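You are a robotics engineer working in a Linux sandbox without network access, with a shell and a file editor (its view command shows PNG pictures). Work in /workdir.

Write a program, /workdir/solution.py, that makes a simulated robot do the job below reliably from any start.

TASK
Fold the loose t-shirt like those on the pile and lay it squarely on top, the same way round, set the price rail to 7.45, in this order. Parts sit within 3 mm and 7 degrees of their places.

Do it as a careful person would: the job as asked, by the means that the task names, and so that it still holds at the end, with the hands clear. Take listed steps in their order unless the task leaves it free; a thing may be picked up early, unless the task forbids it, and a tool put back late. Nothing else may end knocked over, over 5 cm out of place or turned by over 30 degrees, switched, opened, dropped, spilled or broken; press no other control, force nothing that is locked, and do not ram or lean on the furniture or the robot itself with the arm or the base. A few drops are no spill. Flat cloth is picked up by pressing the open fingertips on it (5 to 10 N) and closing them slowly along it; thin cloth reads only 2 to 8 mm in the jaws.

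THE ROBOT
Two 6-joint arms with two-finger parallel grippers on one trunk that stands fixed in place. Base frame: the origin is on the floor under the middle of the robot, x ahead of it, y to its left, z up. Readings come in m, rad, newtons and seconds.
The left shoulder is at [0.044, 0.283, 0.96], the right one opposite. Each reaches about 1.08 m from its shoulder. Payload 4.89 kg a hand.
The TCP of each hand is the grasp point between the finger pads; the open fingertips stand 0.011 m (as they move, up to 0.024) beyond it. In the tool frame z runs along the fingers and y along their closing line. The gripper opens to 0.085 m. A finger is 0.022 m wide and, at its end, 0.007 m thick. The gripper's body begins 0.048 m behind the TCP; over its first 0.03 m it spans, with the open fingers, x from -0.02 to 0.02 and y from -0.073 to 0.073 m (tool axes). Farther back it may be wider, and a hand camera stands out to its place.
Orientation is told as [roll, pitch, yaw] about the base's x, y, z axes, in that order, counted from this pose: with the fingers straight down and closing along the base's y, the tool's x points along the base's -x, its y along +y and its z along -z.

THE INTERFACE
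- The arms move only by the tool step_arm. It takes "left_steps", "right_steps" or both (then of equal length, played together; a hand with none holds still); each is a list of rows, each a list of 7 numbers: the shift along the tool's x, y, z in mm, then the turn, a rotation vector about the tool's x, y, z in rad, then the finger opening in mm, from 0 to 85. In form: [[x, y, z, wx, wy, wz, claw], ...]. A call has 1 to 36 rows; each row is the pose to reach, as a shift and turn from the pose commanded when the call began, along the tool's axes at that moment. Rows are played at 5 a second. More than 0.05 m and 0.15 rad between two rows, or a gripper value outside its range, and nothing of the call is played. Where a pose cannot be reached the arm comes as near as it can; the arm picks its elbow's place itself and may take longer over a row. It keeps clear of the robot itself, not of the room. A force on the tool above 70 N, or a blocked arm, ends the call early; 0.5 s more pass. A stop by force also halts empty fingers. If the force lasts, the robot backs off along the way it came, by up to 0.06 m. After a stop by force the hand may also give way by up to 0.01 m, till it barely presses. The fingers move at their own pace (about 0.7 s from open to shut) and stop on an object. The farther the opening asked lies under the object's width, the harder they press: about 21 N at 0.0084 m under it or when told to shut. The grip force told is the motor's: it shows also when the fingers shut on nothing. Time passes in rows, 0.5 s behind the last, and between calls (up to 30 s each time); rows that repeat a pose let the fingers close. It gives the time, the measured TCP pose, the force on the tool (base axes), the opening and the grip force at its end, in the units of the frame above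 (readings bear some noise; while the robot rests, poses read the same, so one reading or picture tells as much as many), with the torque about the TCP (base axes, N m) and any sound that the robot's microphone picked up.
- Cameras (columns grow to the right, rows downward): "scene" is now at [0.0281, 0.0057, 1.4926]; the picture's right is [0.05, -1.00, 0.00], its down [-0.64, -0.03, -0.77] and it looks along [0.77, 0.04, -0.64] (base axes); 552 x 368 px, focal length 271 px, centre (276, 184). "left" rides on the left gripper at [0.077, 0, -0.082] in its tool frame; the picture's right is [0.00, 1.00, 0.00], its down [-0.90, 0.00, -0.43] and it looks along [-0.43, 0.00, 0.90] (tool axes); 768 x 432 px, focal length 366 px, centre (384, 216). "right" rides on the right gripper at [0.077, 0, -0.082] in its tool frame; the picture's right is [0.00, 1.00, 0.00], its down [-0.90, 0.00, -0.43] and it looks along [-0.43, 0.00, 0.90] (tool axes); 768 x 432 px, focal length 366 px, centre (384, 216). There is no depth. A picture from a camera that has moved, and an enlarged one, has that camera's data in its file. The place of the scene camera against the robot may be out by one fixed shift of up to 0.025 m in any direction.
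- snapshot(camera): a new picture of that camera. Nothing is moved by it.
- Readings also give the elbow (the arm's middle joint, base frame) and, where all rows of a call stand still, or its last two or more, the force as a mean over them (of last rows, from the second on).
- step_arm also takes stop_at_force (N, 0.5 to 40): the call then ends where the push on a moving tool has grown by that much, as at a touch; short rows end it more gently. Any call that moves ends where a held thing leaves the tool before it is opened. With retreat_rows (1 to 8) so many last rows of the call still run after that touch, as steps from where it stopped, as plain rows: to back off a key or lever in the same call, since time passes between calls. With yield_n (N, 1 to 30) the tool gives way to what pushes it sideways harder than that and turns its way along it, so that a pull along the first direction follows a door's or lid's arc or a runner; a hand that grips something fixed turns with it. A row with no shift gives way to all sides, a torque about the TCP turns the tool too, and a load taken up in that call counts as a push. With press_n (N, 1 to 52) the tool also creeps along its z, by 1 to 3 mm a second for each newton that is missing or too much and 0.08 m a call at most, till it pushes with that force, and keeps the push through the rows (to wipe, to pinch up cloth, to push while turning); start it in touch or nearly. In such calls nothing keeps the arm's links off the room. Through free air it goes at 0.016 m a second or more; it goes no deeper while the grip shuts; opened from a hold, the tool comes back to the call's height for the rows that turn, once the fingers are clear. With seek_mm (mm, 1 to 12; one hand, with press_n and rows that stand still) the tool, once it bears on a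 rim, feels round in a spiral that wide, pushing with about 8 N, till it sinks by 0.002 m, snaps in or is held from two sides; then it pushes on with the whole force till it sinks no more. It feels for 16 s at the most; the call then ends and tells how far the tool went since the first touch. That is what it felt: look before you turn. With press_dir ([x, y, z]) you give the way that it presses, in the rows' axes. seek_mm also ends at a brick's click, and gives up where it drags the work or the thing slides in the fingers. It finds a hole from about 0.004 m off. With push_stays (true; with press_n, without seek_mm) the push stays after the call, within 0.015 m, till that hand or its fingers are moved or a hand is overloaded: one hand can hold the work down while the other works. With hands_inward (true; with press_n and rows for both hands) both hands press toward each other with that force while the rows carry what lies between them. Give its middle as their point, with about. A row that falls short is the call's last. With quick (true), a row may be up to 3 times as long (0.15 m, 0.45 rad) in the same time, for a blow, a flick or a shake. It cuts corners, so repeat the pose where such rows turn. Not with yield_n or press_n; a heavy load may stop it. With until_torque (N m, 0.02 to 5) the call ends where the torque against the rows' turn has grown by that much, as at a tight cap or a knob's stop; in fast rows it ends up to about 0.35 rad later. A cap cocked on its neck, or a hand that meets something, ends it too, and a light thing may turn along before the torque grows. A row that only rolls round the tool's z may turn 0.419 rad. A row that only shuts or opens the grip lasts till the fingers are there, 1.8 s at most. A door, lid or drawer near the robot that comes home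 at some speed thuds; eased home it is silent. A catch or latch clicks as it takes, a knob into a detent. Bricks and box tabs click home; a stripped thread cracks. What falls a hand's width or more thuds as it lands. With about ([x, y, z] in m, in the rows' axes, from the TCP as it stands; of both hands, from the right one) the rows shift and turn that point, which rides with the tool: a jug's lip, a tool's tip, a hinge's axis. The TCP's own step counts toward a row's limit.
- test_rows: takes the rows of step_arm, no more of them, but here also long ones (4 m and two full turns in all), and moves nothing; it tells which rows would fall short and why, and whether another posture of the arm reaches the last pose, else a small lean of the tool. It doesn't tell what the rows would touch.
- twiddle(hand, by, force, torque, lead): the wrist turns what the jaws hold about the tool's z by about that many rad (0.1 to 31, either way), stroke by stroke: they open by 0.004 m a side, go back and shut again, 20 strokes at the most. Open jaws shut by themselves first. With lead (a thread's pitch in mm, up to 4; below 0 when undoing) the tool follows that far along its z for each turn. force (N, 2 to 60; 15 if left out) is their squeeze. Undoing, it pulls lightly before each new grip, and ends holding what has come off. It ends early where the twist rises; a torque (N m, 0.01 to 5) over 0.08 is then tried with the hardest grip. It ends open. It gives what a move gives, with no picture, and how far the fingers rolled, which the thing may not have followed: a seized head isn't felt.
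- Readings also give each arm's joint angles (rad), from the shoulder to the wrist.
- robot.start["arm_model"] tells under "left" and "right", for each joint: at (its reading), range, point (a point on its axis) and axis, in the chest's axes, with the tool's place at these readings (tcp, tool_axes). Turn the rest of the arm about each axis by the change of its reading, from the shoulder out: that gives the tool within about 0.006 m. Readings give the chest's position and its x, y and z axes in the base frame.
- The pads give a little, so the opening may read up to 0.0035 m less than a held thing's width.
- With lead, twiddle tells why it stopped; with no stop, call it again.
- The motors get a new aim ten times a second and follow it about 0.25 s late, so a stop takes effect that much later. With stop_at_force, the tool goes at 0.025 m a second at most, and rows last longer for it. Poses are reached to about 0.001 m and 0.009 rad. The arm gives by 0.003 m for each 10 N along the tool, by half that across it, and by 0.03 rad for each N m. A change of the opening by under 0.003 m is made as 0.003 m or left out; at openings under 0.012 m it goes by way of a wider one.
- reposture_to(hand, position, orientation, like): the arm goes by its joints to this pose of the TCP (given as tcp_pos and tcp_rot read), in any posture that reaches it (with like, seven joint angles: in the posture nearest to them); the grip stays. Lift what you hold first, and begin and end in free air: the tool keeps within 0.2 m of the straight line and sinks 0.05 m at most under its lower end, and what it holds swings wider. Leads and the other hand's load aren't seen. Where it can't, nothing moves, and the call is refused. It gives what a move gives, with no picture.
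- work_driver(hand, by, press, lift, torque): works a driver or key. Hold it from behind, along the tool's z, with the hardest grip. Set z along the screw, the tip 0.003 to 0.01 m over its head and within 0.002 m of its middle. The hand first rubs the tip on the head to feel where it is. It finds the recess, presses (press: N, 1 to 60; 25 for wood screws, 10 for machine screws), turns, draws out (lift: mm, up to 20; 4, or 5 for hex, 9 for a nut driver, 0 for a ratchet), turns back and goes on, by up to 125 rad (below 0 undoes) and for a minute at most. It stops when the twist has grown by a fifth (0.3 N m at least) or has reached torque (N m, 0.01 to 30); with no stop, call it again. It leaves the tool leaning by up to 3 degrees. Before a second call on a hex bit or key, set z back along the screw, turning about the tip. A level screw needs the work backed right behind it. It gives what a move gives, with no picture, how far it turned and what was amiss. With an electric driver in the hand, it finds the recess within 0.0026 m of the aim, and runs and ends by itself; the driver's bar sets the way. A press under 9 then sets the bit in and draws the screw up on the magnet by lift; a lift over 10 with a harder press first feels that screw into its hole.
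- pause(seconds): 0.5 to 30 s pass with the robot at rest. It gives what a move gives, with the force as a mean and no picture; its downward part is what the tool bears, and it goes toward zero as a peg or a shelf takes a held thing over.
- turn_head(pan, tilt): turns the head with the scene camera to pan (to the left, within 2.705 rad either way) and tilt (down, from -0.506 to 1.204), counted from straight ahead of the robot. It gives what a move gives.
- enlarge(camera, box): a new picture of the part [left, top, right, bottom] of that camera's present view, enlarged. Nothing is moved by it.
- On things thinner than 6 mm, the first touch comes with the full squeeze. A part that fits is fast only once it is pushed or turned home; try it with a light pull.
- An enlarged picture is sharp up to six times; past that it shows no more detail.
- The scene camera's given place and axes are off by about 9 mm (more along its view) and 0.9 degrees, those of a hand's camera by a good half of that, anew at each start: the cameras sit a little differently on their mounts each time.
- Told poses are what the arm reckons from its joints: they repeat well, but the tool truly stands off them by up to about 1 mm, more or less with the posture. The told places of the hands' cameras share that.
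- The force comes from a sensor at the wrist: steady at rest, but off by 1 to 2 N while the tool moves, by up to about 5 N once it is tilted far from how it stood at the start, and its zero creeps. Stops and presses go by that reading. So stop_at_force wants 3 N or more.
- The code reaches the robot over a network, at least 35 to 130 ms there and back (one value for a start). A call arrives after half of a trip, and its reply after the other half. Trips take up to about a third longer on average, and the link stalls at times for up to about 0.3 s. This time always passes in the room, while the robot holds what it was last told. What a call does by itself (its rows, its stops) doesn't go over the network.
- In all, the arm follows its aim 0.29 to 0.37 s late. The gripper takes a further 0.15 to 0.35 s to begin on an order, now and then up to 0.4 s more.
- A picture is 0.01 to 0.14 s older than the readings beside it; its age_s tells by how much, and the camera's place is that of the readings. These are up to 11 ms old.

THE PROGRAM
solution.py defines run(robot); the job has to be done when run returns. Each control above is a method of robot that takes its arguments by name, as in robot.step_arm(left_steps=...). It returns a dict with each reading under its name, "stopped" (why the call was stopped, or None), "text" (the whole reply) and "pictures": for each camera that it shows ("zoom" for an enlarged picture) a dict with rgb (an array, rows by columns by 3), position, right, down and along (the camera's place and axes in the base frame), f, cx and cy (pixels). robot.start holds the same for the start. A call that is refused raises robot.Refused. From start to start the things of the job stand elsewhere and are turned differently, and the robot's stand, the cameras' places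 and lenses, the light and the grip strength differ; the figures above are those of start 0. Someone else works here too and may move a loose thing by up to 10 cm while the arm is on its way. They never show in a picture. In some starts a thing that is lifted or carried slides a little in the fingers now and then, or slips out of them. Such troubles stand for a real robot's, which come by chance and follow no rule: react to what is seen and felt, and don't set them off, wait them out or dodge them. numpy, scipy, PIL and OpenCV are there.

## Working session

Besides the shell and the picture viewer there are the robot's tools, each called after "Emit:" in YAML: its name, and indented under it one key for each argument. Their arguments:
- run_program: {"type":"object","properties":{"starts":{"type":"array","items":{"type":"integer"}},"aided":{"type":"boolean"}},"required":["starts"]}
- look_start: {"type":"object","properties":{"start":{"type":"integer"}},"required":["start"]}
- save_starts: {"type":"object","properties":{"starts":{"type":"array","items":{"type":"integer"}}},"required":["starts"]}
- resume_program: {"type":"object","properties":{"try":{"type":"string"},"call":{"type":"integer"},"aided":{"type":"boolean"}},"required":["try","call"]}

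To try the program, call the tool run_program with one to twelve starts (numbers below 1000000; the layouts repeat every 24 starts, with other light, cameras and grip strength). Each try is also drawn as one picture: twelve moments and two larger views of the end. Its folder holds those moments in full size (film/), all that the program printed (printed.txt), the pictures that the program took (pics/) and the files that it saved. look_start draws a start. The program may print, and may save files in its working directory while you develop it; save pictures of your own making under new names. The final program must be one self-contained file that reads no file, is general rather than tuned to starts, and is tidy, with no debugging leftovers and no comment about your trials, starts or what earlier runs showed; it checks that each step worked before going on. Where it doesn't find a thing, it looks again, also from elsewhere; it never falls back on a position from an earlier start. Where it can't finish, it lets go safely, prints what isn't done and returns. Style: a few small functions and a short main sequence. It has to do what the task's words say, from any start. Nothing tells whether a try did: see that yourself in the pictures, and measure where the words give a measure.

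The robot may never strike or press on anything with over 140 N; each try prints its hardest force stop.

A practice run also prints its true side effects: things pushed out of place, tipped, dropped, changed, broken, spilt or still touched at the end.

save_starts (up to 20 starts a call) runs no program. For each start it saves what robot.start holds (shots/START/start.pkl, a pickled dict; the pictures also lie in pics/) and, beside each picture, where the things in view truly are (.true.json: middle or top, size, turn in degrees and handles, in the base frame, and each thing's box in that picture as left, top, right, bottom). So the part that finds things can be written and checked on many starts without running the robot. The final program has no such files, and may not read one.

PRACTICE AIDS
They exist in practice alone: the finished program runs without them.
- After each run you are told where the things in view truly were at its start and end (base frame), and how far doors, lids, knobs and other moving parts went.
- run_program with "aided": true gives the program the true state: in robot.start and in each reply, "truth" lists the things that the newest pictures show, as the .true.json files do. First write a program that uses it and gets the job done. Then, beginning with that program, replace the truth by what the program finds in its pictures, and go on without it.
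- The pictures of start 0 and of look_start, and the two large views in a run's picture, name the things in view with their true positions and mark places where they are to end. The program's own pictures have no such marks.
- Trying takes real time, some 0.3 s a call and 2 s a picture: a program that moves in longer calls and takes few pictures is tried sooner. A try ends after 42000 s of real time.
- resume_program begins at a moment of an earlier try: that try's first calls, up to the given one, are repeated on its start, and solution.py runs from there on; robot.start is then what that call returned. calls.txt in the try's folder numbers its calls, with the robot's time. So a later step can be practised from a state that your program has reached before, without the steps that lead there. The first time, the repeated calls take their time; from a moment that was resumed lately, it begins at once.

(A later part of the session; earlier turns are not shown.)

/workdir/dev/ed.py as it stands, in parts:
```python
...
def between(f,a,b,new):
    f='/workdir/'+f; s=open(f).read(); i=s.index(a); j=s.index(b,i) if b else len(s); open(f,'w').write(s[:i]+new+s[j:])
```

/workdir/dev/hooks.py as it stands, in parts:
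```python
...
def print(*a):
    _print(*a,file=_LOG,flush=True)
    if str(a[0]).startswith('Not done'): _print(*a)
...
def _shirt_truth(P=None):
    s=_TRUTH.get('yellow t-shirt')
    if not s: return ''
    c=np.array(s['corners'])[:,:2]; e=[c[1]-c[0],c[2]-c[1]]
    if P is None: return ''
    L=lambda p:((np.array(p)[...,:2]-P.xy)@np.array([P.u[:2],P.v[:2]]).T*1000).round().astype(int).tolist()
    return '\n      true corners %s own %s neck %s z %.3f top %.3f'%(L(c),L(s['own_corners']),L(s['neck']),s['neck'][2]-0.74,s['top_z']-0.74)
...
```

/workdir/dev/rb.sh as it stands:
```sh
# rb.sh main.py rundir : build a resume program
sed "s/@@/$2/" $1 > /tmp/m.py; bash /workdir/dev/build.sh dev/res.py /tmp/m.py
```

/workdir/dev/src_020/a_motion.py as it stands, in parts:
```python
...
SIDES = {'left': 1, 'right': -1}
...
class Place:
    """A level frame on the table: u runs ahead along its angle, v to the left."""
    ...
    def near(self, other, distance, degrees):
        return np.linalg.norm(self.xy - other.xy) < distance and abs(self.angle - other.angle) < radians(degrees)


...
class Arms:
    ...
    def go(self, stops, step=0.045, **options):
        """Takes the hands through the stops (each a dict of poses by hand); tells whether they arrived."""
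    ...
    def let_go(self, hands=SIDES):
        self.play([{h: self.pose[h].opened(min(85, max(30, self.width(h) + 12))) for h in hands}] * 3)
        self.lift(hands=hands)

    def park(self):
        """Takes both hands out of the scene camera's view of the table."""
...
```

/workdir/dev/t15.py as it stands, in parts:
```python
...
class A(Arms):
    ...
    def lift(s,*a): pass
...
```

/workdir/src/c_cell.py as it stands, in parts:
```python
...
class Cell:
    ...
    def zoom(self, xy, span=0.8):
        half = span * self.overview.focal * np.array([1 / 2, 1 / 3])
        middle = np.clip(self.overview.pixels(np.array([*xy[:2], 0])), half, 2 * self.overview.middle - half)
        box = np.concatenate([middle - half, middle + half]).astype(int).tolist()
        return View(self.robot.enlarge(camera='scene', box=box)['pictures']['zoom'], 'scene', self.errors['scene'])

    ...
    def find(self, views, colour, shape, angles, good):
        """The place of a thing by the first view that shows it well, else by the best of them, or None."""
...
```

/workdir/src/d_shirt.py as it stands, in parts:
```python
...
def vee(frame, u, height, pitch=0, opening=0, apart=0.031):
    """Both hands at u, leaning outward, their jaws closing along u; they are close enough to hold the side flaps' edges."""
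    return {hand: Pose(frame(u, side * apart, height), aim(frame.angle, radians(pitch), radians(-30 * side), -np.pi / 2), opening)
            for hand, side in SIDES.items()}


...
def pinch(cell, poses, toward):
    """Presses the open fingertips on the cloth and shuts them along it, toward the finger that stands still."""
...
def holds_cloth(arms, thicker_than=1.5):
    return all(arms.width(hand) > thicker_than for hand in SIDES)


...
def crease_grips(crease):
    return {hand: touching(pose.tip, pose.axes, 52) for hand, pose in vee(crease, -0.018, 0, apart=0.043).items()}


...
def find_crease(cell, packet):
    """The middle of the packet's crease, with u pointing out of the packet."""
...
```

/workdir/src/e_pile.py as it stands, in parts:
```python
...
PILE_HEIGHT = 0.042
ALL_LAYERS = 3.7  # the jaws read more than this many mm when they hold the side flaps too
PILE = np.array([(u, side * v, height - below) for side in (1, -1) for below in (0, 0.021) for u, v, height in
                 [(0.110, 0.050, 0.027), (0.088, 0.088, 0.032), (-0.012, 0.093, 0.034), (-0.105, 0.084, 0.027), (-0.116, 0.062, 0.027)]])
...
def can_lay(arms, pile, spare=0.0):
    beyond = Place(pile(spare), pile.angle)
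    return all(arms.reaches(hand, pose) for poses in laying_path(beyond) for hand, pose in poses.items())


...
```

```bash
cd /workdir; cat src/e_pile.py src/z_main.py
```

```text
# ---------------------------------------------------------------- the pile

PILE_HEIGHT = 0.042
ALL_LAYERS = 3.7  # the jaws read more than this many mm when they hold the side flaps too
PILE = np.array([(u, side * v, height - below) for side in (1, -1) for below in (0, 0.021) for u, v, height in
                 [(0.110, 0.050, 0.027), (0.088, 0.088, 0.032), (-0.012, 0.093, 0.034), (-0.105, 0.084, 0.027), (-0.116, 0.062, 0.027)]])
FULL_PILE = np.vstack([PILE, PILE + 0.03 * UP])


def find_pile(cell, shape=PILE, good=0.006):
    pile = cell.find(cell.survey(), 'yellow', shape, radians([-25, 25]), good)
    if not pile:
        raise Failed('the pile was not found')
    cell.pile_outline = pile.points(shape)
    return pile


def laying_path(pile):
    """The hands' way from where the hanging collar meets the pile's far edge to where the crease lies down."""
    return [vee(pile, u, PILE_HEIGHT + height, pitch)
            for u, height, pitch in [(0.10, 0.235, 68), (0.097, 0.195, 65), (-0.1, 0.014, 45)]]


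def can_lay(arms, pile, spare=0.0):
    beyond = Place(pile(spare), pile.angle)
    return all(arms.reaches(hand, pose) for poses in laying_path(beyond) for hand, pose in poses.items())


def draw_pile(cell, pile):
    """Draws the pile by the least amount that lets both hands lay the shirt on it; tells whether it was touched."""
    easy = Place((min(pile.xy[0], 0.945), -0.05), np.clip(pile.angle, radians(4), radians(13)))
    places = (pile.toward(easy, share) for share in np.linspace(0, 1, 21))
    goal = next((place for place in places if can_lay(cell.arms, place, 0.012)), easy)
    return slide(cell, 'right', pile(-0.01, 0, PILE_HEIGHT - 0.004), 0.3, [pile, goal])


def lay_on_pile(cell, packet, pile, last_try):
    """Lifts the packet by its crease and lays it face up on the pile, or back if that has moved; tells which."""
    arms, crease = cell.arms, find_crease(cell, packet)
    lifting = [vee(crease, *stop) for stop in [(0.005, 0.02, 0), (-0.065, 0.17, 10), (-0.105, 0.29, 30)]]
    far, *down = laying_path(pile)
    if pinch(cell, crease_grips(crease), dict.fromkeys(SIDES, crease.u)) and (last_try or holds_cloth(arms, ALL_LAYERS)):
        arms.go(lifting + [far] * 4, step=0.02)
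        seen = cell.find([cell.zoom(pile.xy, 0.6)], 'yellow', PILE, [pile.angle], 0.002) or pile
        if holds_cloth(arms) and seen.near(pile, 0.015, 8):
            arms.go(down + down[-1:], step=0.012)
            arms.go([vee(pile, u, PILE_HEIGHT + height, 45, 30)
                     for u, height in [(-0.1, 0.014), (-0.107, 0.018), (-0.16, 0.04)]], step=0.012)
            arms.lift(0.16)
            return True
        arms.go(lifting[::-1], step=0.02)
    arms.let_go()
    return False


def push_pile(cell, pile, goal):
    """Pushes the bottom of the pile toward the goal with the side of a fingertip, off centre to turn it."""
    arms, gap = cell.arms, np.linalg.norm(goal.xy - pile.xy)
    way = Place(pile.xy, bearing(goal.xy - pile.xy) if gap > 0.025 else pile.angle - np.pi / 2)
    side, wanted = np.copysign(1, way.angle), np.clip(gap, 0.025, 0.09)
    aside = -0.0064 * np.clip(goal.angle - pile.angle, -0.25, 0.25) / wanted
    line = way.points(np.array([(-back, aside, 0) for back in np.arange(0, 0.2, 0.002)])) - pile()
    back = 0.002 * np.sum((abs(line @ pile.u) < 0.113) & (abs(line @ pile.v) < 0.09)) + 0.011

    def stroke(distance, pitch):
        axes = aim(way.angle - side * np.pi / 2, pitch, side * radians(14), side * np.pi / 2)
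        start, end = (Pose(way(u - back, aside, 0.012), axes, 0) for u in (-0.025, distance))
        return [start.moved(0.1 * UP + side * 0.04 * way.v), start, end]

    arms.park()
    for distance in (wanted, 0.7 * wanted, 0.4 * wanted):
        for pitch in radians(np.arange(37)):
            poses = stroke(distance * (1 + aside ** 2 / 0.0064), pitch)
            for hand in SIDES:
                if all(arms.reaches(hand, pose) for pose in poses):
                    if arms.move(hand, *poses[:2]) and not cell.cloth_has_moved():
                        arms.move(hand, poses[2], step=0.008)
                        arms.move(hand, arms.pose[hand].moved(-0.025 * way.u))
                    return arms.lift(0.14)
    raise Failed('the pile is out of reach')


def return_pile(cell, home):
    for _ in range(7):
        pile = find_pile(cell, FULL_PILE, 0.012)
        if pile.near(home, 0.025, 23):
            return
        push_pile(cell, pile, home)
    raise Failed('the pile is not back in its place')


def sticks_out(cell):
    """How far cloth shows beyond the outline of a neat pile of three."""
    pile = find_pile(cell, FULL_PILE, 0.012)
    view = cell.overlook(pile.xy, 0.4)
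    stack = blobs(view.painted('yellow'), 5)[0]
    gap = (stack @ DIRECTIONS.T).max(0) - (view.pixels(pile.points(FULL_PILE)) @ DIRECTIONS.T).max(0)
    return gap.max() * np.linalg.norm(pile() - view.place) / view.focal


def stack_shirt(cell):
    pile = find_pile(cell)
    clear_tiles(cell, pile)
    packet, home = fold_shirt(cell), None
    try:
        for go in range(8):
            packet, pile = turn_packet(cell, packet), find_pile(cell)
            if not can_lay(cell.arms, pile):
                home = (home or pile) if draw_pile(cell, pile) else home
            elif lay_on_pile(cell, packet, pile, last_try=go > 3):
                break
            packet = find_shirt(cell, ['packet'], packet.angle).place
        else:
            raise Failed('the folded shirt could not be laid on the pile')
    finally:
        if home:
            return_pile(cell, home)
    if sticks_out(cell) > 0.018:
        raise Failed('the shirt does not lie squarely on the pile')


# ---------------------------------------------------------------- the job

def attempt(cell, what, step, *arguments):
    """Runs a step; where it can't be finished, lets go and says so."""
    try:
        step(cell, *arguments)
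    except (Failed, cell.robot.Refused) as reason:
        cell.arms.let_go()
        print(f'Not done: {what} ({reason}).')


def run(robot):
    try:
        cell = Cell(robot)
        pockets = plan_pockets(cell)
    except (Failed, robot.Refused) as reason:
        print(f'Not done: the shirt and the price ({reason}).')
        return
    attempt(cell, 'folding the shirt onto the pile', stack_shirt)
    attempt(cell, 'setting the price', set_price, pockets)
    cell.arms.park()
```

```bash
cd /workdir; cat src/f_tiles.py
```

```text
# ---------------------------------------------------------------- the price tiles

PRICE = {'green': 'pound sign', 'red': '7', 'black': 'point', 'blue': '4', 'purple': '5'}
# The ways a tile can rest, each as its size along u, between the jaws and upward.
STANDING, FLAT, ON_EDGE = (0.030, 0.015, 0.052), (0.052, 0.030, 0.015), (0.052, 0.015, 0.030)
TILE_SHAPES = {size: block(*size[:2], 0, size[2]) for size in (STANDING, FLAT, ON_EDGE)}
ASKEW = (0.045, 0.028, 0.04)
TILE_ANGLES = radians([0, 45, 90, 135])
CLEARLY_SEEN, CARRY_HEIGHT, CARRY_STEP, TILE_GRIP = 0.002, 0.11, 0.014, 6


def find_tile(cell, colour, views, shapes=TILE_SHAPES, worst=0.004):
    """How and where the tile rests, as two views agree; one alone can't tell a standing tile from a lying one."""
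    earlier, agreed = [], []
    for view in views:
        now = cell.sightings(view, colour, shapes, TILE_ANGLES, worst)
        agreed += [a._replace(misfit=(a.misfit + b.misfit) / 2 + np.linalg.norm(a.place.xy - b.place.xy) / 5)
                   for a in now for b in earlier if a.kind == b.kind]
        agreed += [a._replace(misfit=a.misfit + 0.005) for a in now if a.kind == STANDING]
        earlier += now
        if any(tile.misfit < CLEARLY_SEEN for tile in agreed):
            break
    return min((tile for tile in agreed if tile.misfit < worst + 0.003), key=lambda tile: tile.misfit, default=None)


def grip_height(size):
    return max(size[2] - 0.019, 0.003)


def over(hand, place, height, opening, spin=0.0):
    """A hand above a tile's place, its jaws closing along v."""
    outward = bearing(place.xy - ARM_BASE[hand])
    return Pose(place(0, 0, height), aim(outward + wrapped(place.angle + spin - outward, np.pi)), opening)


def home_in(cell, colour, tile):
    """The tile as the right hand's camera sees it from right above, or None if it is no longer there."""
    poses = [over('right', tile.place, CARRY_HEIGHT, 60, spin) for spin in (0, np.pi / 2)]
    place = cell.find(map(cell.look_from, poses), colour, TILE_SHAPES[tile.kind], [tile.place.angle], CLEARLY_SEEN)
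    return tile._replace(place=place) if place and np.linalg.norm(place.xy - tile.place.xy) < 0.012 else None


def holds_tile(arms, hand):
    return arms.width(hand) > TILE_GRIP + 4


def take_tile(arms, hand, grip, width):
    """Comes down along the fingers to the grip, or until they touch, shuts them and lifts the tile."""
    grip = grip.opened(min(85, 1000 * width + 15))
    back = -grip.axes[:, 2]
    arms.move(hand, grip.moved((CARRY_HEIGHT - grip.tip[2]) * back), grip.moved(max(0.03, 0.06 - grip.tip[2]) * back))
    arms.move(hand, grip, step=0.005, stop_at_force=5)
    arms.move(hand, *[arms.pose[hand].opened(opening) for opening in (grip.opening - 10, *[TILE_GRIP] * 4)])
    arms.lift(CARRY_HEIGHT, [hand])
    return holds_tile(arms, hand)


def pick_tile(arms, hand, tile):
    return take_tile(arms, hand, over(hand, tile.place, grip_height(tile.kind), 0), tile.kind[1])


def set_down(arms, hand, pose, rim=0.0):
    """Carries the held tile over the pose and lowers it, slowly from the rim on, until it stands on something."""
    pose = pose.opened(TILE_GRIP)
    arms.lift(CARRY_HEIGHT, [hand])
    for height in (CARRY_HEIGHT - pose.tip[2], rim + 0.016):
        if not (arms.move(hand, pose.moved(height * UP), step=CARRY_STEP) and holds_tile(arms, hand)):
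            return
    arms.move(hand, pose.moved(-0.006 * UP), step=0.003, stop_at_force=4)


def put_aside(arms, hand, tile, spot):
    set_down(arms, hand, over(hand, Place(spot, radians(-60)), grip_height(tile.kind), 0))


def move_tile(arms, hand, tile, spot):
    gripped = pick_tile(arms, hand, tile)
    if gripped:
        put_aside(arms, hand, tile, spot)
    return gripped


def clear_tiles(cell, pile):
    """Stands the tiles that are in the way of the shirt or the pile aside."""
    arms = cell.arms

    def aside(x, y):
        return (y < -0.06) & ((x < min(pile.xy[0], 0.95) - 0.18) | (y < pile.xy[1] - 0.16))

    def within_reach(hand):
        return np.linalg.norm(RASTER[..., :2] - ARM_BASE[hand], axis=-1) < 0.87

    def in_the_way(colour, views):
        tile = find_tile(cell, colour, views)
        return tile if tile and not aside(*tile.place.xy) else None

    first_views = list(cell.survey())
    for colour in [colour for colour in PRICE if in_the_way(colour, first_views)]:
        for _ in range(5):
            tile = in_the_way(colour, cell.survey())
            if not tile:
                break
            if arms.reaches('right', over('right', tile.place, CARRY_HEIGHT, 0)):
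                hand, allowed = 'right', aside(RASTER[..., 0] + 0.01, RASTER[..., 1] + 0.01)
            else:
                hand, allowed = 'left', within_reach('left') & (RASTER[..., 1] < 0)
            spot = cell.free_spot(allowed & within_reach('right'), tile.place.xy, 0.045)
            tile = home_in(cell, colour, tile) if hand == 'right' else tile
            if tile:
                move_tile(arms, hand, tile, spot)
            arms.let_go([hand])


def toward_top(cell, colour, tile):
    """The place of a fallen tile with u pointing to its top: figures are printed high on the face, the point low."""
    view = cell.look_from(over('right', tile.place, CARRY_HEIGHT, 60, np.pi / 2))
    along = np.arange(-0.021, 0.0215, 0.001)
    strip = np.array([[(u, v, tile.kind[2] / 2) for u in along] for v in np.arange(-0.011, 0.012, 0.001)])
    printed_ahead = np.sum(view.sample(view.shade, tile.place.points(strip)) @ along) > 0
    return Place(tile.place.xy, tile.place.angle + np.pi * (printed_ahead == (colour == 'black')))


def stand_up(cell, colour, tile, spot):
    """Takes a fallen tile with the hand leaning over its top and tips it upright at the spot; tells if it was gripped."""
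    arms, lying = cell.arms, toward_top(cell, colour, tile)
    grip = touching(lying(0.008, 0, 0.002), aim(lying.angle, radians(-30)), 1000 * tile.kind[1])
    twisted = abs(wrapped(lying.angle - bearing(lying.xy - ARM_BASE['right']))) > radians(150)
    if twisted or not arms.reaches('right', grip.moved(-CARRY_HEIGHT * grip.axes[:, 2])):
        return move_tile(arms, 'right', tile, spot)
    if not take_tile(arms, 'right', grip, tile.kind[1]):
        return False
    set_down(arms, 'right', Pose(spot + (0.026 + (grip.tip - lying()) @ lying.u) * UP, aim(0, radians(60)), 0))
    freed = arms.pose['right'].opened(1000 * tile.kind[1] + 15)
    arms.move('right', freed, freed, freed, freed.moved(-0.04 * freed.axes[:, 2]))
    return True


def fish_out(cell, colour, spot):
    """Grips a tile that lies askew or hemmed in by its outline from above, either way across, and lays it on the spot."""
    arms = cell.arms
    tile = find_tile(cell, colour, cell.survey(), {ASKEW: block(*ASKEW[:2], 0.01, ASKEW[2])}, 0.007)
    for turn in (0, 1) if tile else ():
        view = cell.look_from(Pose(tile.place() + [0.04, 0, CARRY_HEIGHT + 0.02], aim(), 60))
        outlines = [view.points(pixels, 0.025)[:, :2].astype(np.float32) for pixels in blobs(view.painted(colour), 3, 600)]
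        for middle, sides, degrees in map(cv2.minAreaRect, outlines):
            across = (np.argmin(sides) + turn) % 2
            grip = over('right', Place(middle, radians(degrees + 90 * (1 - across))), 0.004, 0)
            if np.linalg.norm(middle - tile.place.xy) < 0.03 and take_tile(arms, 'right', grip, sides[across]):
                return set_down(arms, 'right', over('right', Place(spot, 0), 0.004, 0), 0.04)


# ---------------------------------------------------------------- the price rail

RAIL_HEIGHT, POCKET_FLOOR, POCKET_PITCH = 0.026, 0.013, 0.038
RAIL, SEATED = block(0.2, 0.052, 0, RAIL_HEIGHT), block(0.030, 0.015, RAIL_HEIGHT, POCKET_FLOOR + 0.052)


def see_rail(cell, views):
    """The rail, with u running to the robot's right, or None."""
    return cell.find(views, 'wood', RAIL, [-np.pi / 2], 0.003)


def find_rail(cell):
    rail = see_rail(cell, cell.survey())
    if not rail:
        raise Failed('the price rail was not found')
    return rail


def on_rail(rail, place):
    return abs((place() - rail()) @ rail.u) < 0.1 and abs((place() - rail()) @ rail.v) < 0.026


def plan_pockets(cell):
    """Each tile's u on the rail, so that the price reads from the rail's lettered front."""
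    rail = find_rail(cell)
    view = cell.overlook(rail.xy, 0.5)
    face = np.array([[(u, -0.026, h) for u in np.arange(-0.065, 0.065, 0.001)] for h in (0.009, 0.012, 0.015)])
    shade = view.sample(view.shade, rail.points(face))
    faces_robot = np.median(abs(shade - ndimage.gaussian_filter1d(shade, 5))) > 0.025
    return {colour: (pocket - 2) * POCKET_PITCH * (1 if faces_robot else -1) for pocket, colour in enumerate(PRICE)}


def seat_tile(cell, rail, u):
    """Looks at the rail from close by and stands the held tile in the pocket at u; tells whether it went in."""
    arms = cell.arms
    for _ in range(3):
        poses = [Pose(rail(0, 0.035, height), aim(rail.angle + np.pi / 2), TILE_GRIP) for height in (0.13, 0.25)]
        arms.move('right', poses[0], step=CARRY_STEP)
        expected, rail = rail, holds_tile(arms, 'right') and see_rail(cell, map(cell.look_from, poses))
        if not rail:
            return False
        if rail.near(expected, 0.02, 10):
            break
    home = over('right', Place(rail(u), rail.angle), POCKET_FLOOR + grip_height(STANDING), 0)
    set_down(arms, 'right', home, RAIL_HEIGHT - POCKET_FLOOR)
    for feeling in ({}, {'seek_mm': 4}):
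        if 0.006 < arms.pose['right'].tip[2] - home.tip[2] < 0.02 and holds_tile(arms, 'right'):
            arms.play([{'right': arms.pose['right']}] * 5, press_n=5, **feeling)
    return arms.pose['right'].tip[2] - home.tip[2] <= 0.006 and holds_tile(arms, 'right')


def place_tile(cell, colour, u):
    """One go at getting a tile into its pocket; one that can't go straight in is put on the table for the next go."""
    arms, rail = cell.arms, find_rail(cell)
    spot = cell.free_spot(RASTER[..., 0] < cell.near_edge + 0.09, (cell.near_edge + 0.07, 0), 0.08)
    tile = find_tile(cell, colour, cell.survey())
    tile = tile and not on_rail(rail, tile.place) and home_in(cell, colour, tile)
    standing = tile and tile.kind == STANDING
    gripped = tile and (pick_tile(arms, 'right', tile) if standing else stand_up(cell, colour, tile, spot))
    if not gripped:
        fish_out(cell, colour, spot)
    elif standing and not seat_tile(cell, rail, u) and holds_tile(arms, 'right'):
        put_aside(arms, 'right', tile, spot)
    arms.let_go(['right'])


def unseated(cell, pockets):
    """The tiles that are not seen standing in their pockets."""
    rail = find_rail(cell)
    view = cell.overlook(rail.xy, 0.4)
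    rail = see_rail(cell, [view]) or rail
    return [colour for colour, u in pockets.items() if not any(
        tile.place.near(Place(rail(u), rail.angle), 0.006, 30)
        for tile in cell.sightings(view, colour, {colour: SEATED}, [rail.angle], 0.004))]


def set_price(cell, pockets):
    missing = list(pockets)
    for _ in range(8):
        for colour in missing:
            place_tile(cell, colour, pockets[colour])
        missing = unseated(cell, pockets)
        if not missing:
            return
    raise Failed('these tiles are not in their pockets: ' + ', '.join(PRICE[c] for c in missing))
```

```bash
cd /workdir; cat dev/hooks.py; cat dev/ed.py; cat dev/lg.sh dev/sm.sh; ls runs | tail -5; ls runs/$(ls runs | tail -1)
```

```text
_LOG=open('log.txt','w')
_print=print
def print(*a):
    _print(*a,file=_LOG,flush=True)
    if str(a[0]).startswith('Not done'): _print(*a)
np.set_printoptions(precision=3,suppress=True,linewidth=200)
import pickle as _pk, time as _time
_CELL=[None]
def _t(): return 't=%.0f'%_CELL[0].arms.reply['t']
def _fmt(x):
    if isinstance(x,Place): return '(%.3f %.3f %.1f)'%(*x.xy,np.degrees(x.angle))
    if isinstance(x,Sighting): return '%s %.1fmm %s'%({STANDING:'up',FLAT:'FLAT',ON_EDGE:'EDGE'}.get(x.kind,x.kind),1000*x.misfit,_fmt(x.place))
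    if isinstance(x,tuple): return ' '.join(map(_fmt,x))
    return str(x)
_play=Arms.play
def play(self,rows,**o):
    ok=_play(self,rows,**o)
    if not ok and 'stop_at_force' not in o:
        print('  NOT ARRIVED t=%.0f'%self.reply['t'],(self.reply['stopped'] or '')[:70],o,*['%s want %s got %s'%(h,g.tip,self.measured(h).tip) for h,g in rows[-1].items()])
    return ok
Arms.play=play
_feel=Cell.feel_table
def feel(self):
    _CELL[0]=self; _feel(self); _pk.dump(self.errors,open('errors.pkl','wb'))
    _pk.dump((self.near_edge,self.right_edge,self.arms.table,self.overview.picture),open('cell.pkl','wb'))
Cell.feel_table=feel
_zoom=Cell.zoom
_TRUTH={}
def zoom(self,xy,span=0.8):
    _en=self.robot.enlarge
    class R:
        def __getattr__(s,k): return getattr(rob,k)
        def enlarge(s,**k):
            r=rob.enlarge(**k); t=r.get('truth') or []
            if isinstance(t,dict): t=t.get('things') or sum([v['things'] if isinstance(v,dict) else v for v in t.values()],[])
            for x in t: _TRUTH[x['name']]=x
            return r
    rob=self.robot; self.robot=R()
    try: return _zoom(self,xy,span)
    finally: self.robot=rob
Cell.zoom=zoom
_moved=Cell.cloth_has_moved
def moved(self):
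    r=_moved(self)
    if r: print('  CLOTH MOVED',_t())
    return r
Cell.cloth_has_moved=moved
def _shirt_truth(P=None):
    s=_TRUTH.get('yellow t-shirt')
    if not s: return ''
    c=np.array(s['corners'])[:,:2]; e=[c[1]-c[0],c[2]-c[1]]
    if P is None: return ''
    L=lambda p:((np.array(p)[...,:2]-P.xy)@np.array([P.u[:2],P.v[:2]]).T*1000).round().astype(int).tolist()
    return '\n      true corners %s own %s neck %s z %.3f top %.3f'%(L(c),L(s['own_corners']),L(s['neck']),s['neck'][2]-0.74,s['top_z']-0.74)
def _log(name,extra=None):
    f=globals()[name]
    def g(*a,**k):
        r=f(*a,**k); print(name,*[x for x in a if isinstance(x,str)],'->',_fmt(r),_t(),extra(r,*a) if extra else ''); return r
    globals()[name]=g
def _sh(r,cell,*a):
    if r.kind=='packet': _zoom(cell,r.place.xy,0.4)
    return _shirt_truth(r.place) if r.kind in('packet','strip') else ''
_log('find_shirt',_sh); _log('find_crease',lambda r,*a:_shirt_truth(r)); _log('draw_pile'); _log('lay_on_pile'); _log('sticks_out',lambda *a:'rss %d'%(__import__('resource').getrusage(0).ru_maxrss/1024))
def _pl(r,cell,*a):
    if a: _zoom(cell,r.xy,0.35); return _shirt_truth(r)
    return ''
_log('find_pile',_pl)
_log('holds_cloth',lambda r,arms,*a:'%.1f %.1f apart %.4f'%(arms.width('left'),arms.width('right'),np.linalg.norm(arms.pose['left'].tip-arms.pose['right'].tip)/2))
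_log('home_in'); _log('fish_out'); _log('toward_top'); _log('unseated',lambda *a:'rss %d'%(__import__('resource').getrusage(0).ru_maxrss/1024))
_log('seat_tile',lambda r,cell,*a:'foot %.4f w %.1f'%(cell.arms.pose['right'].tip[2]-0.033,cell.arms.width('right')))
_sd=set_down
def set_down(arms,hand,pose,rim=0.0):
    _sd(arms,hand,pose,rim); print('   set_down',hand,pose.tip,'short by %.4f'%(arms.pose[hand].tip[2]-pose.tip[2]),arms.reply[hand+'_contact_force'],'w %.1f'%arms.width(hand),(arms.reply['stopped'] or '')[17:60])
_tt=take_tile
def take_tile(arms,hand,grip,size):
    r=_tt(arms,hand,grip,size)
    if not r: print('   TAKE FAILED',hand,grip.tip,arms.width(hand))
    return r
def sub(f,a,b):
    f='/workdir/'+f; s=open(f).read(); assert a in s,(f,a); open(f,'w').write(s.replace(a,b))
def between(f,a,b,new):
    f='/workdir/'+f; s=open(f).read(); i=s.index(a); j=s.index(b,i) if b else len(s); open(f,'w').write(s[:i]+new+s[j:])
for d in "$@"; do echo == $d; grep -v -E "^(home_in|   set_down|find_crease)|held thing left the tool; the comman \{\} left|want \[0.57 0.68" $d/log.txt | cut -c1-170 | sed 's/      true corners//; s/find_shirt -> //; s/ z 0.002//; s/holds_cloth -> //' | tr -d ',' ; done
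# sm.sh dirs: one line per try
for d in "$@"; do echo ${d#runs/} $(grep -B1 lay_on_pile $d/log.txt | grep holds | cut -d' ' -f5,6) $(grep -o "sticks_out -> ......" $d/log.txt) pinches $(grep -c holds_cloth $d/log.txt) $(grep -c "holds_cloth -> False" $d/log.txt) seatfail $(grep -c "seat_tile -> False" $d/log.txt) takefail $(grep -c "TAKE FAILED" $d/log.txt) lying $(grep -c toward_top $d/log.txt) fish $(grep -c fish_out $d/log.txt) moved $(grep -c "CLOTH MOVED" $d/log.txt) $(grep -o "rss.*" $d/log.txt | tail -1); done
046_start1063
046_start1066
046_start1069
046_start1071
046_start1072
calls.txt
cell.pkl
errors.pkl
film
film.png
log.txt
pics
printed.txt
solution.py
```

```bash
cd /workdir; cat > /tmp/e.py <<'EOF'
import sys; sys.path.insert(0,'/workdir/dev')
from ed import *
between('src/e_pile.py','def lay_on_pile','def push_pile','''def lay_on_pile(cell, packet, pile, last_try):
    """Lifts the packet by its crease and lays it face up on the pile; tells whether it did."""
    arms, crease = cell.arms, find_crease(cell, packet)
    lifting = [vee(crease, *stop) for stop in [(0.005, 0.02, 0), (-0.065, 0.17, 10), (-0.105, 0.29, 30)]]
    back_down = [vee(crease, *stop) for stop in [(-0.2, 0.26, 30), (-0.2, 0.2, 20), (0.015, 0.016, 0)]]
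    if pinch(cell, crease_grips(crease), dict.fromkeys(SIDES, crease.u)) and (last_try or holds_cloth(arms, ALL_LAYERS)):
        arms.go(lifting + laying_path(pile)[:1] * 3, step=0.02)
        seen = cell.find([cell.zoom(pile.xy, 0.6)], 'yellow', PILE, [pile.angle], 0.002) or pile
        pile = pile if seen.near(pile, 0.015, 8) else seen
        if holds_cloth(arms) and can_lay(arms, pile):
            far, *down = laying_path(pile)
            arms.go([far, far] + down + down[-1:], step=0.012)
            arms.go([over_pile(pile, u, height, 45, 30) for u, height in [(-0.1, 0.014), (-0.107, 0.018), (-0.16, 0.04)]],
                    step=0.012)
            arms.lift(0.16)
            return True
        arms.go(back_down, step=0.015)
    arms.let_go()
    return False


''')
between('src/e_pile.py','def laying_path','def can_lay','''def over_pile(pile, u, height, pitch, opening=0):
    """The hands over the pile's top, a little left of its middle as the packet hangs a little to the right."""
    return vee(Place(pile(0, 0.009), pile.angle), u, PILE_HEIGHT + height, pitch, opening)


def laying_path(pile):
    """The hands' way from where the hanging collar meets the pile's far edge to where the crease lies down."""
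    return [over_pile(pile, *stop) for stop in [(0.10, 0.235, 68), (0.097, 0.195, 65), (-0.1, 0.014, 45)]]


''')
EOF
python3 /tmp/e.py
cat > dev/g11.py <<'EOF'
_lay=lay_on_pile; _n=[0]; _can=can_lay
def lay_on_pile(cell,packet,pile,last_try):
    global can_lay
    _n[0]+=1
    if cell.near_edge<0.62 and pile.xy[1]<-0.09 and _n[0]==1:
        if pile.angle>radians(8): print('FAKE out of reach'); can_lay=lambda *a:False
        else: print('FAKE stale pile'); pile0=pile; pile=Place(pile.xy+[-0.02,0.05],pile.angle)
    r=_lay(cell,packet,pile,last_try); can_lay=_can
    if r:
        cell.arms.park(); cell.zoom(pile.xy,0.35); print('LAID',_shirt_truth(locals().get('pile0',pile)))
    return r
EOF
sed -e '/setting the price/d' src/z_main.py >> dev/g11.py; bash dev/build.sh dev/g11.py; grep -H -A1 -E "FAKE|LAID" runs/046*/log.txt | cut -c1-220
```

```text
runs/046_start1056/log.txt:FAKE thin
runs/046_start1056/log.txt-find_crease -> (0.821 0.171 -15.7) t=247 
--
runs/046_start1056/log.txt:LAID 
runs/046_start1056/log.txt-      true corners [[-113, -92], [102, -98], [104, 81], [-107, 80]] own [[73, 31], [67, -46], [34, -17], [45, -6]] neck [108, -9] z 0.043 top 0.077
--
runs/046_start1063/log.txt:FAKE stale pile
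runs/046_start1063/log.txt-find_crease -> (0.824 0.154 -21.0) t=345 
--
runs/046_start1066/log.txt:LAID 
runs/046_start1066/log.txt-      true corners [[-107, -97], [111, -100], [113, 83], [-102, 76]] own [[71, 50], [46, -37], [46, -14], [59, -11]] neck [120, -9] z 0.041 top 0.079
--
runs/046_start1069/log.txt:LAID 
runs/046_start1069/log.txt-      true corners [[-114, -96], [92, -116], [97, 79], [-110, 74]] own [[79, 48], [72, -47], [39, -18], [36, -27]] neck [103, -20] z 0.043 top 0.076
--
runs/046_start1071/log.txt:FAKE stale pile
runs/046_start1071/log.txt-find_crease -> (0.824 0.159 -18.5) t=284 
--
runs/046_start1071/log.txt:LAID 
runs/046_start1071/log.txt-      true corners [[-94, -87], [93, -122], [89, 92], [-107, 77]] own [[69, 66], [40, -37], [81, -69], [43, 9]] neck [108, 2] z 0.043 top 0.081
--
runs/046_start1072/log.txt:LAID 
runs/046_start1072/log.txt-      true corners [[-116, -94], [96, -107], [98, 71], [-113, 74]] own [[81, 26], [67, -42], [40, -10], [21, -15]] neck [104, -17] z 0.043 top 0.077
```

```bash
cd /workdir; sed -n 18,70p src/e_pile.py; tail -35 solution.py; python3 -m py_compile solution.py && echo ok
```

```text
def over_pile(pile, u, height, pitch, opening=0):
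    """The hands over the pile's top, a little left of its middle as the packet hangs a little to the right."""
    return vee(Place(pile(0, 0.009), pile.angle), u, PILE_HEIGHT + height, pitch, opening)


def laying_path(pile):
    """The hands' way from where the hanging collar meets the pile's far edge to where the crease lies down."""
    return [over_pile(pile, *stop) for stop in [(0.10, 0.235, 68), (0.097, 0.195, 65), (-0.1, 0.014, 45)]]


def can_lay(arms, pile, spare=0.0):
    beyond = Place(pile(spare), pile.angle)
    return all(arms.reaches(hand, pose) for poses in laying_path(beyond) for hand, pose in poses.items())


def draw_pile(cell, pile):
    """Draws the pile by the least amount that lets both hands lay the shirt on it; tells whether it was touched."""
    easy = Place((min(pile.xy[0], 0.945), -0.05), np.clip(pile.angle, radians(4), radians(13)))
    places = (pile.toward(easy, share) for share in np.linspace(0, 1, 21))
    goal = next((place for place in places if can_lay(cell.arms, place, 0.012)), easy)
    return slide(cell, 'right', pile(-0.01, 0, PILE_HEIGHT - 0.004), 0.3, [pile, goal])


def lay_on_pile(cell, packet, pile, last_try):
    """Lifts the packet by its crease and lays it face up on the pile; tells whether it did."""
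    arms, crease = cell.arms, find_crease(cell, packet)
    lifting = [vee(crease, *stop) for stop in [(0.005, 0.02, 0), (-0.065, 0.17, 10), (-0.105, 0.29, 30)]]
    back_down = [vee(crease, *stop) for stop in [(-0.2, 0.26, 30), (-0.2, 0.2, 20), (0.015, 0.016, 0)]]
    if pinch(cell, crease_grips(crease), dict.fromkeys(SIDES, crease.u)) and (last_try or holds_cloth(arms, ALL_LAYERS)):
        arms.go(lifting + laying_path(pile)[:1] * 3, step=0.02)
        seen = cell.find([cell.zoom(pile.xy, 0.6)], 'yellow', PILE, [pile.angle], 0.002) or pile
        pile = pile if seen.near(pile, 0.015, 8) else seen
        if holds_cloth(arms) and can_lay(arms, pile):
            far, *down = laying_path(pile)
            arms.go([far, far] + down + down[-1:], step=0.012)
            arms.go([over_pile(pile, u, height, 45, 30) for u, height in [(-0.1, 0.014), (-0.107, 0.018), (-0.16, 0.04)]],
                    step=0.012)
            arms.lift(0.16)
            return True
        arms.go(back_down, step=0.015)
    arms.let_go()
    return False


def push_pile(cell, pile, goal):
    """Pushes the bottom of the pile toward the goal with the side of a fingertip, off centre to turn it."""
    arms, gap = cell.arms, np.linalg.norm(goal.xy - pile.xy)
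    way = Place(pile.xy, bearing(goal.xy - pile.xy) if gap > 0.025 else pile.angle - np.pi / 2)
    side, wanted = np.copysign(1, way.angle), np.clip(gap, 0.025, 0.09)
    aside = -0.0064 * np.clip(goal.angle - pile.angle, -0.25, 0.25) / wanted
    line = way.points(np.array([(-back, aside, 0) for back in np.arange(0, 0.2, 0.002)])) - pile()
    back = 0.002 * np.sum((abs(line @ pile.u) < 0.113) & (abs(line @ pile.v) < 0.09)) + 0.011

def take_tile(arms,hand,grip,size):
    r=_tt(arms,hand,grip,size)
    if not r: print('   TAKE FAILED',hand,grip.tip,arms.width(hand))
    return r
_lay=lay_on_pile; _n=[0]; _can=can_lay
def lay_on_pile(cell,packet,pile,last_try):
    global can_lay
    _n[0]+=1
    if cell.near_edge<0.62 and pile.xy[1]<-0.09 and _n[0]==1:
        if pile.angle>radians(8): print('FAKE out of reach'); can_lay=lambda *a:False
        else: print('FAKE stale pile'); pile0=pile; pile=Place(pile.xy+[-0.02,0.05],pile.angle)
    r=_lay(cell,packet,pile,last_try); can_lay=_can
    if r:
        cell.arms.park(); cell.zoom(pile.xy,0.35); print('LAID',_shirt_truth(locals().get('pile0',pile)))
    return r
# ---------------------------------------------------------------- the job

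def attempt(cell, what, step, *arguments):
    """Runs a step; where it can't be finished, lets go and says so."""
    try:
        step(cell, *arguments)
    except (Failed, cell.robot.Refused) as reason:
        cell.arms.let_go()
        print(f'Not done: {what} ({reason}).')


def run(robot):
    try:
        cell = Cell(robot)
        pockets = plan_pockets(cell)
    except (Failed, robot.Refused) as reason:
        print(f'Not done: the shirt and the price ({reason}).')
        return
    attempt(cell, 'folding the shirt onto the pile', stack_shirt)
    cell.arms.park()
ok
```

Emit:
run_program:
  starts: [1056,1063,1066,1069,1071,1072]
  aided: true

```text
start 1056: the program ran to its end; ended at 331 s after 160 calls; force stops 0; side effects: none; picture: runs/047_start1056/film.png
truly, at the start (base frame, m): yellow t-shirt middle [0.864, 0.236, 0.742], its own corners (two of the hem, then the upper outer ends) [[0.639, 0.061, 0.742], [0.627, 0.394, 0.742], [0.97, 0.492, 0.743], [0.988, -0.012, 0.743]], the middle of its top edge [1.067, 0.243, 0.742], 100% lying open; price rail middle [0.727, -0.258, 0.753], turned -89.0 degrees; green pound tile middle [0.725, -0.429, 0.766], turned 48.0 degrees; red seven tile middle [0.65, -0.094, 0.766], turned -138.0 degrees; black point tile middle [0.646, -0.343, 0.766], turned -120.0 degrees; blue four tile middle [0.689, 0.025, 0.766], turned 173.0 degrees; purple five tile middle [0.644, -0.275, 0.766], turned 133.0 degrees; folded yellow t-shirt middle [0.948, -0.196, 0.771], turned -59.0 degrees; folded yellow t-shirt middle [0.944, -0.198, 0.75], turned -61.0 degrees
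truly, at the end (base frame, m): yellow t-shirt middle [0.945, -0.189, 0.796], its own corners (two of the hem, then the upper outer ends) [[0.988, -0.086, 0.783], [1.036, -0.195, 0.79], [1.013, -0.187, 0.797], [0.988, -0.157, 0.793]], the middle of its top edge [1.055, -0.142, 0.783], 29% lying open; price rail middle [0.727, -0.258, 0.753], turned -89.0 degrees; green pound tile middle [0.725, -0.429, 0.766], turned 48.0 degrees; red seven tile middle [0.65, -0.094, 0.766], turned -138.0 degrees; black point tile middle [0.646, -0.343, 0.766], turned -120.0 degrees; blue four tile middle [0.76, -0.118, 0.755], turned -1.0 degrees; purple five tile middle [0.644, -0.275, 0.766], turned 133.0 degrees; blue seed tube middle [0.736, -0.85, 0.769], turned -90.0 degrees; soil tamper middle [0.803, -0.85, 0.775], turned -90.0 degrees

start 1063: the program ran to its end; ended at 376 s after 186 calls; force stops 0; side effects: none; picture: runs/047_start1063/film.png
truly, at the start (base frame, m): yellow t-shirt middle [0.887, 0.335, 0.742], its own corners (two of the hem, then the upper outer ends) [[0.652, 0.174, 0.742], [0.66, 0.507, 0.742], [1.008, 0.585, 0.743], [0.996, 0.081, 0.743]], the middle of its top edge [1.09, 0.331, 0.742], 100% lying open; price rail middle [0.691, -0.182, 0.753], turned -93.0 degrees; green pound tile middle [0.771, -0.358, 0.766], turned -25.0 degrees; red seven tile middle [0.721, 0.081, 0.766], turned -142.0 degrees; black point tile middle [0.622, 0.152, 0.766], turned 20.0 degrees; blue four tile middle [0.636, -0.095, 0.766], turned 95.0 degrees; purple five tile middle [0.787, 0.082, 0.766], turned -117.0 degrees
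truly, at the end (base frame, m): yellow t-shirt middle [0.915, -0.09, 0.795], its own corners (two of the hem, then the upper outer ends) [[1.006, -0.048, 0.789], [0.993, -0.131, 0.788], [0.961, -0.106, 0.798], [0.978, -0.076, 0.797]], the middle of its top edge [1.032, -0.09, 0.783], 28% lying open; price rail middle [0.691, -0.182, 0.753], turned -93.0 degrees; green pound tile middle [0.771, -0.358, 0.766], turned -25.0 degrees; red seven tile middle [0.786, -0.266, 0.766], turned 120.0 degrees; black point tile middle [0.682, -0.338, 0.766], turned -60.0 degrees; blue four tile middle [0.636, -0.095, 0.766], turned 95.0 degrees; purple five tile middle [0.875, -0.344, 0.766], turned 120.0 degrees; blue seed tube middle [0.736, -0.75, 0.769], turned -90.0 degrees; soil tamper middle [0.803, -0.75, 0.775], turned -90.0 degrees; dust blower middle [0.736, -0.816, 0.782], turned -90.0 degrees; purple seed tube middle [0.669, -0.882, 0.769], turned -90.0 degrees; yellow seed tube middle [0.803, -0.816, 0.769], turned -90.0 degrees; red seed tube middle [0.736, -0.882, 0.769], turned -90.0 degrees

start 1066: the program ran to its end; ended at 521 s after 255 calls; force stops 0; side effects: none; picture: runs/047_start1066/film.png
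truly, at the start (base frame, m): yellow t-shirt middle [0.923, 0.347, 0.742], its own corners (two of the hem, then the upper outer ends) [[0.668, 0.218, 0.742], [0.721, 0.547, 0.742], [1.076, 0.578, 0.743], [0.996, 0.08, 0.742]], the middle of its top edge [1.123, 0.315, 0.742], 100% lying open; price rail middle [0.763, -0.166, 0.753], turned -90.0 degrees; green pound tile middle [0.702, -0.129, 0.766], turned 102.0 degrees; red seven tile middle [0.713, 0.069, 0.766], turned 101.0 degrees; black point tile middle [0.792, 0.025, 0.766], turned -130.0 degrees; blue four tile middle [0.853, 0.121, 0.766], turned 116.0 degrees; purple five tile middle [0.745, -0.013, 0.766], turned -91.0 degrees
truly, at the end (base frame, m): yellow t-shirt middle [0.951, -0.149, 0.795], its own corners (two of the hem, then the upper outer ends) [[1.013, -0.076, 0.79], [1.02, -0.138, 0.794], [1.002, -0.121, 0.797], [1.01, -0.149, 0.806]], the middle of its top edge [1.069, -0.111, 0.783], 30% lying open; price rail middle [0.763, -0.166, 0.753], turned -90.0 degrees; green pound tile middle [0.702, -0.129, 0.766], turned 102.0 degrees; red seven tile middle [0.69, -0.072, 0.766], turned -60.0 degrees; black point tile middle [0.69, -0.191, 0.766], turned 120.0 degrees; blue four tile middle [0.731, -0.314, 0.766], turned -60.0 degrees; purple five tile middle [0.844, -0.314, 0.766], turned 120.0 degrees; blue seed tube middle [0.786, -0.75, 0.769], turned -90.0 degrees; dust blower middle [0.786, -0.816, 0.782], turned -90.0 degrees; soil tamper middle [0.853, -0.75, 0.775], turned -90.0 degrees; purple seed tube middle [0.719, -0.882, 0.769], turned -90.0 degrees

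start 1069: the program ran to its end; ended at 254 s after 128 calls; force stops 0; side effects: none; picture: runs/047_start1069/film.png
truly, at the start (base frame, m): yellow t-shirt middle [0.874, 0.231, 0.742], its own corners (two of the hem, then the upper outer ends) [[0.67, 0.031, 0.742], [0.62, 0.36, 0.742], [0.95, 0.497, 0.743], [1.026, -0.002, 0.743]], the middle of its top edge [1.075, 0.261, 0.742], 100% lying open; price rail middle [0.72, -0.26, 0.753], turned -90.0 degrees; green pound tile middle [0.654, -0.214, 0.766], turned -124.0 degrees; red seven tile middle [0.671, -0.124, 0.766], turned -55.0 degrees; black point tile middle [0.713, -0.07, 0.766], turned -19.0 degrees; blue four tile middle [0.682, -0.394, 0.766], turned -34.0 degrees; purple five tile middle [0.619, -0.338, 0.766], turned 92.0 degrees; folded yellow t-shirt middle [0.985, -0.203, 0.771], turned -105.0 degrees; folded yellow t-shirt middle [0.983, -0.201, 0.75], turned -108.0 degrees
truly, at the end (base frame, m): yellow t-shirt middle [0.972, -0.211, 0.796], its own corners (two of the hem, then the upper outer ends) [[1.062, -0.182, 0.787], [1.046, -0.25, 0.794], [1.027, -0.227, 0.798], [1.018, -0.23, 0.806]], the middle of its top edge [1.083, -0.228, 0.783], 28% lying open; price rail middle [0.72, -0.26, 0.753], turned -90.0 degrees; green pound tile middle [0.654, -0.214, 0.766], turned -124.0 degrees; red seven tile middle [0.671, -0.124, 0.766], turned -55.0 degrees; black point tile middle [0.713, -0.07, 0.766], turned -19.0 degrees; blue four tile middle [0.682, -0.394, 0.766], turned -34.0 degrees; purple five tile middle [0.619, -0.338, 0.766], turned 92.0 degrees; blue seed tube middle [0.736, -0.85, 0.769], turned -90.0 degrees; soil tamper middle [0.803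, -0.85, 0.775], turned -90.0 degrees

start 1071: the program ran to its end; ended at 330 s after 165 calls; force stops 0; side effects: none; picture: runs/047_start1071/film.png
truly, at the start (base frame, m): yellow t-shirt middle [0.874, 0.31, 0.742], its own corners (two of the hem, then the upper outer ends) [[0.643, 0.143, 0.742], [0.643, 0.476, 0.742], [0.989, 0.562, 0.743], [0.989, 0.057, 0.743]], the middle of its top edge [1.077, 0.31, 0.742], 100% lying open; price rail middle [0.719, -0.158, 0.753], turned -86.0 degrees; green pound tile middle [0.641, -0.233, 0.766], turned -137.0 degrees; red seven tile middle [0.731, 0.126, 0.766], turned 157.0 degrees; black point tile middle [0.698, -0.352, 0.766], turned -158.0 degrees; blue four tile middle [0.651, -0.133, 0.766], turned 21.0 degrees; purple five tile middle [0.78, 0.065, 0.766], turned -86.0 degrees
truly, at the end (base frame, m): yellow t-shirt middle [0.916, -0.111, 0.796], its own corners (two of the hem, then the upper outer ends) [[0.998, -0.043, 0.788], [0.993, -0.159, 0.787], [0.972, -0.115, 0.793], [0.964, -0.13, 0.806]], the middle of its top edge [1.037, -0.102, 0.783], 29% lying open; price rail middle [0.719, -0.158, 0.753], turned -86.0 degrees; green pound tile middle [0.641, -0.233, 0.766], turned -137.0 degrees; red seven tile middle [0.639, -0.072, 0.766], turned -60.0 degrees; black point tile middle [0.698, -0.352, 0.766], turned -158.0 degrees; blue four tile middle [0.651, -0.133, 0.766], turned 21.0 degrees; purple five tile middle [0.823, -0.282, 0.766], turned 120.0 degrees; blue seed tube middle [0.736, -0.75, 0.769], turned -90.0 degrees; soil tamper middle [0.803, -0.75, 0.775], turned -90.0 degrees; dust blower middle [0.736, -0.816, 0.782], turned -90.0 degrees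; purple seed tube middle [0.669, -0.882, 0.769], turned -90.0 degrees; yellow seed tube middle [0.803, -0.816, 0.769], turned -90.0 degrees; red seed tube middle [0.736, -0.882, 0.769], turned -90.0 degrees

start 1072: the program ran to its end; ended at 334 s after 170 calls; force stops 0; side effects: none; picture: runs/047_start1072/film.png
truly, at the start (base frame, m): yellow t-shirt middle [0.874, 0.31, 0.742], its own corners (two of the hem, then the upper outer ends) [[0.643, 0.143, 0.742], [0.643, 0.476, 0.742], [0.989, 0.562, 0.743], [0.989, 0.057, 0.743]], the middle of its top edge [1.077, 0.31, 0.742], 100% lying open; price rail middle [0.719, -0.143, 0.753], turned -86.0 degrees; green pound tile middle [0.778, 0.112, 0.766], turned 104.0 degrees; red seven tile middle [0.627, 0.052, 0.766], turned 86.0 degrees; black point tile middle [0.723, -0.312, 0.766], turned 127.0 degrees; blue four tile middle [0.756, 0.031, 0.766], turned 62.0 degrees; purple five tile middle [0.737, -0.389, 0.766], turned -108.0 degrees
truly, at the end (base frame, m): yellow t-shirt middle [0.786, 0.154, 0.75], its own corners (two of the hem, then the upper outer ends) [[0.617, 0.096, 0.755], [0.593, 0.142, 0.751], [0.902, 0.145, 0.769], [0.884, 0.144, 0.753]], the middle of its top edge [0.969, 0.143, 0.742], 48% lying open; price rail middle [0.719, -0.143, 0.753], turned -86.0 degrees; green pound tile middle [0.64, -0.08, 0.766], turned -60.0 degrees; red seven tile middle [0.647, -0.145, 0.766], turned -59.0 degrees; black point tile middle [0.723, -0.312, 0.766], turned 127.0 degrees; blue four tile middle [0.651, -0.209, 0.766], turned -60.0 degrees; purple five tile middle [0.737, -0.389, 0.766], turned -108.0 degrees; blue seed tube middle [0.736, -0.75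, 0.769], turned -90.0 degrees; soil tamper middle [0.803, -0.75, 0.775], turned -90.0 degrees; dust blower middle [0.736, -0.816, 0.782], turned -90.0 degrees; purple seed tube middle [0.669, -0.882, 0.769], turned -90.0 degrees; yellow seed tube middle [0.803, -0.816, 0.769], turned -90.0 degrees; red seed tube middle [0.736, -0.882, 0.769], turned -90.0 degrees
Not done: folding the shirt onto the pile (the shirt does not lie in a shape that can be folded).
```

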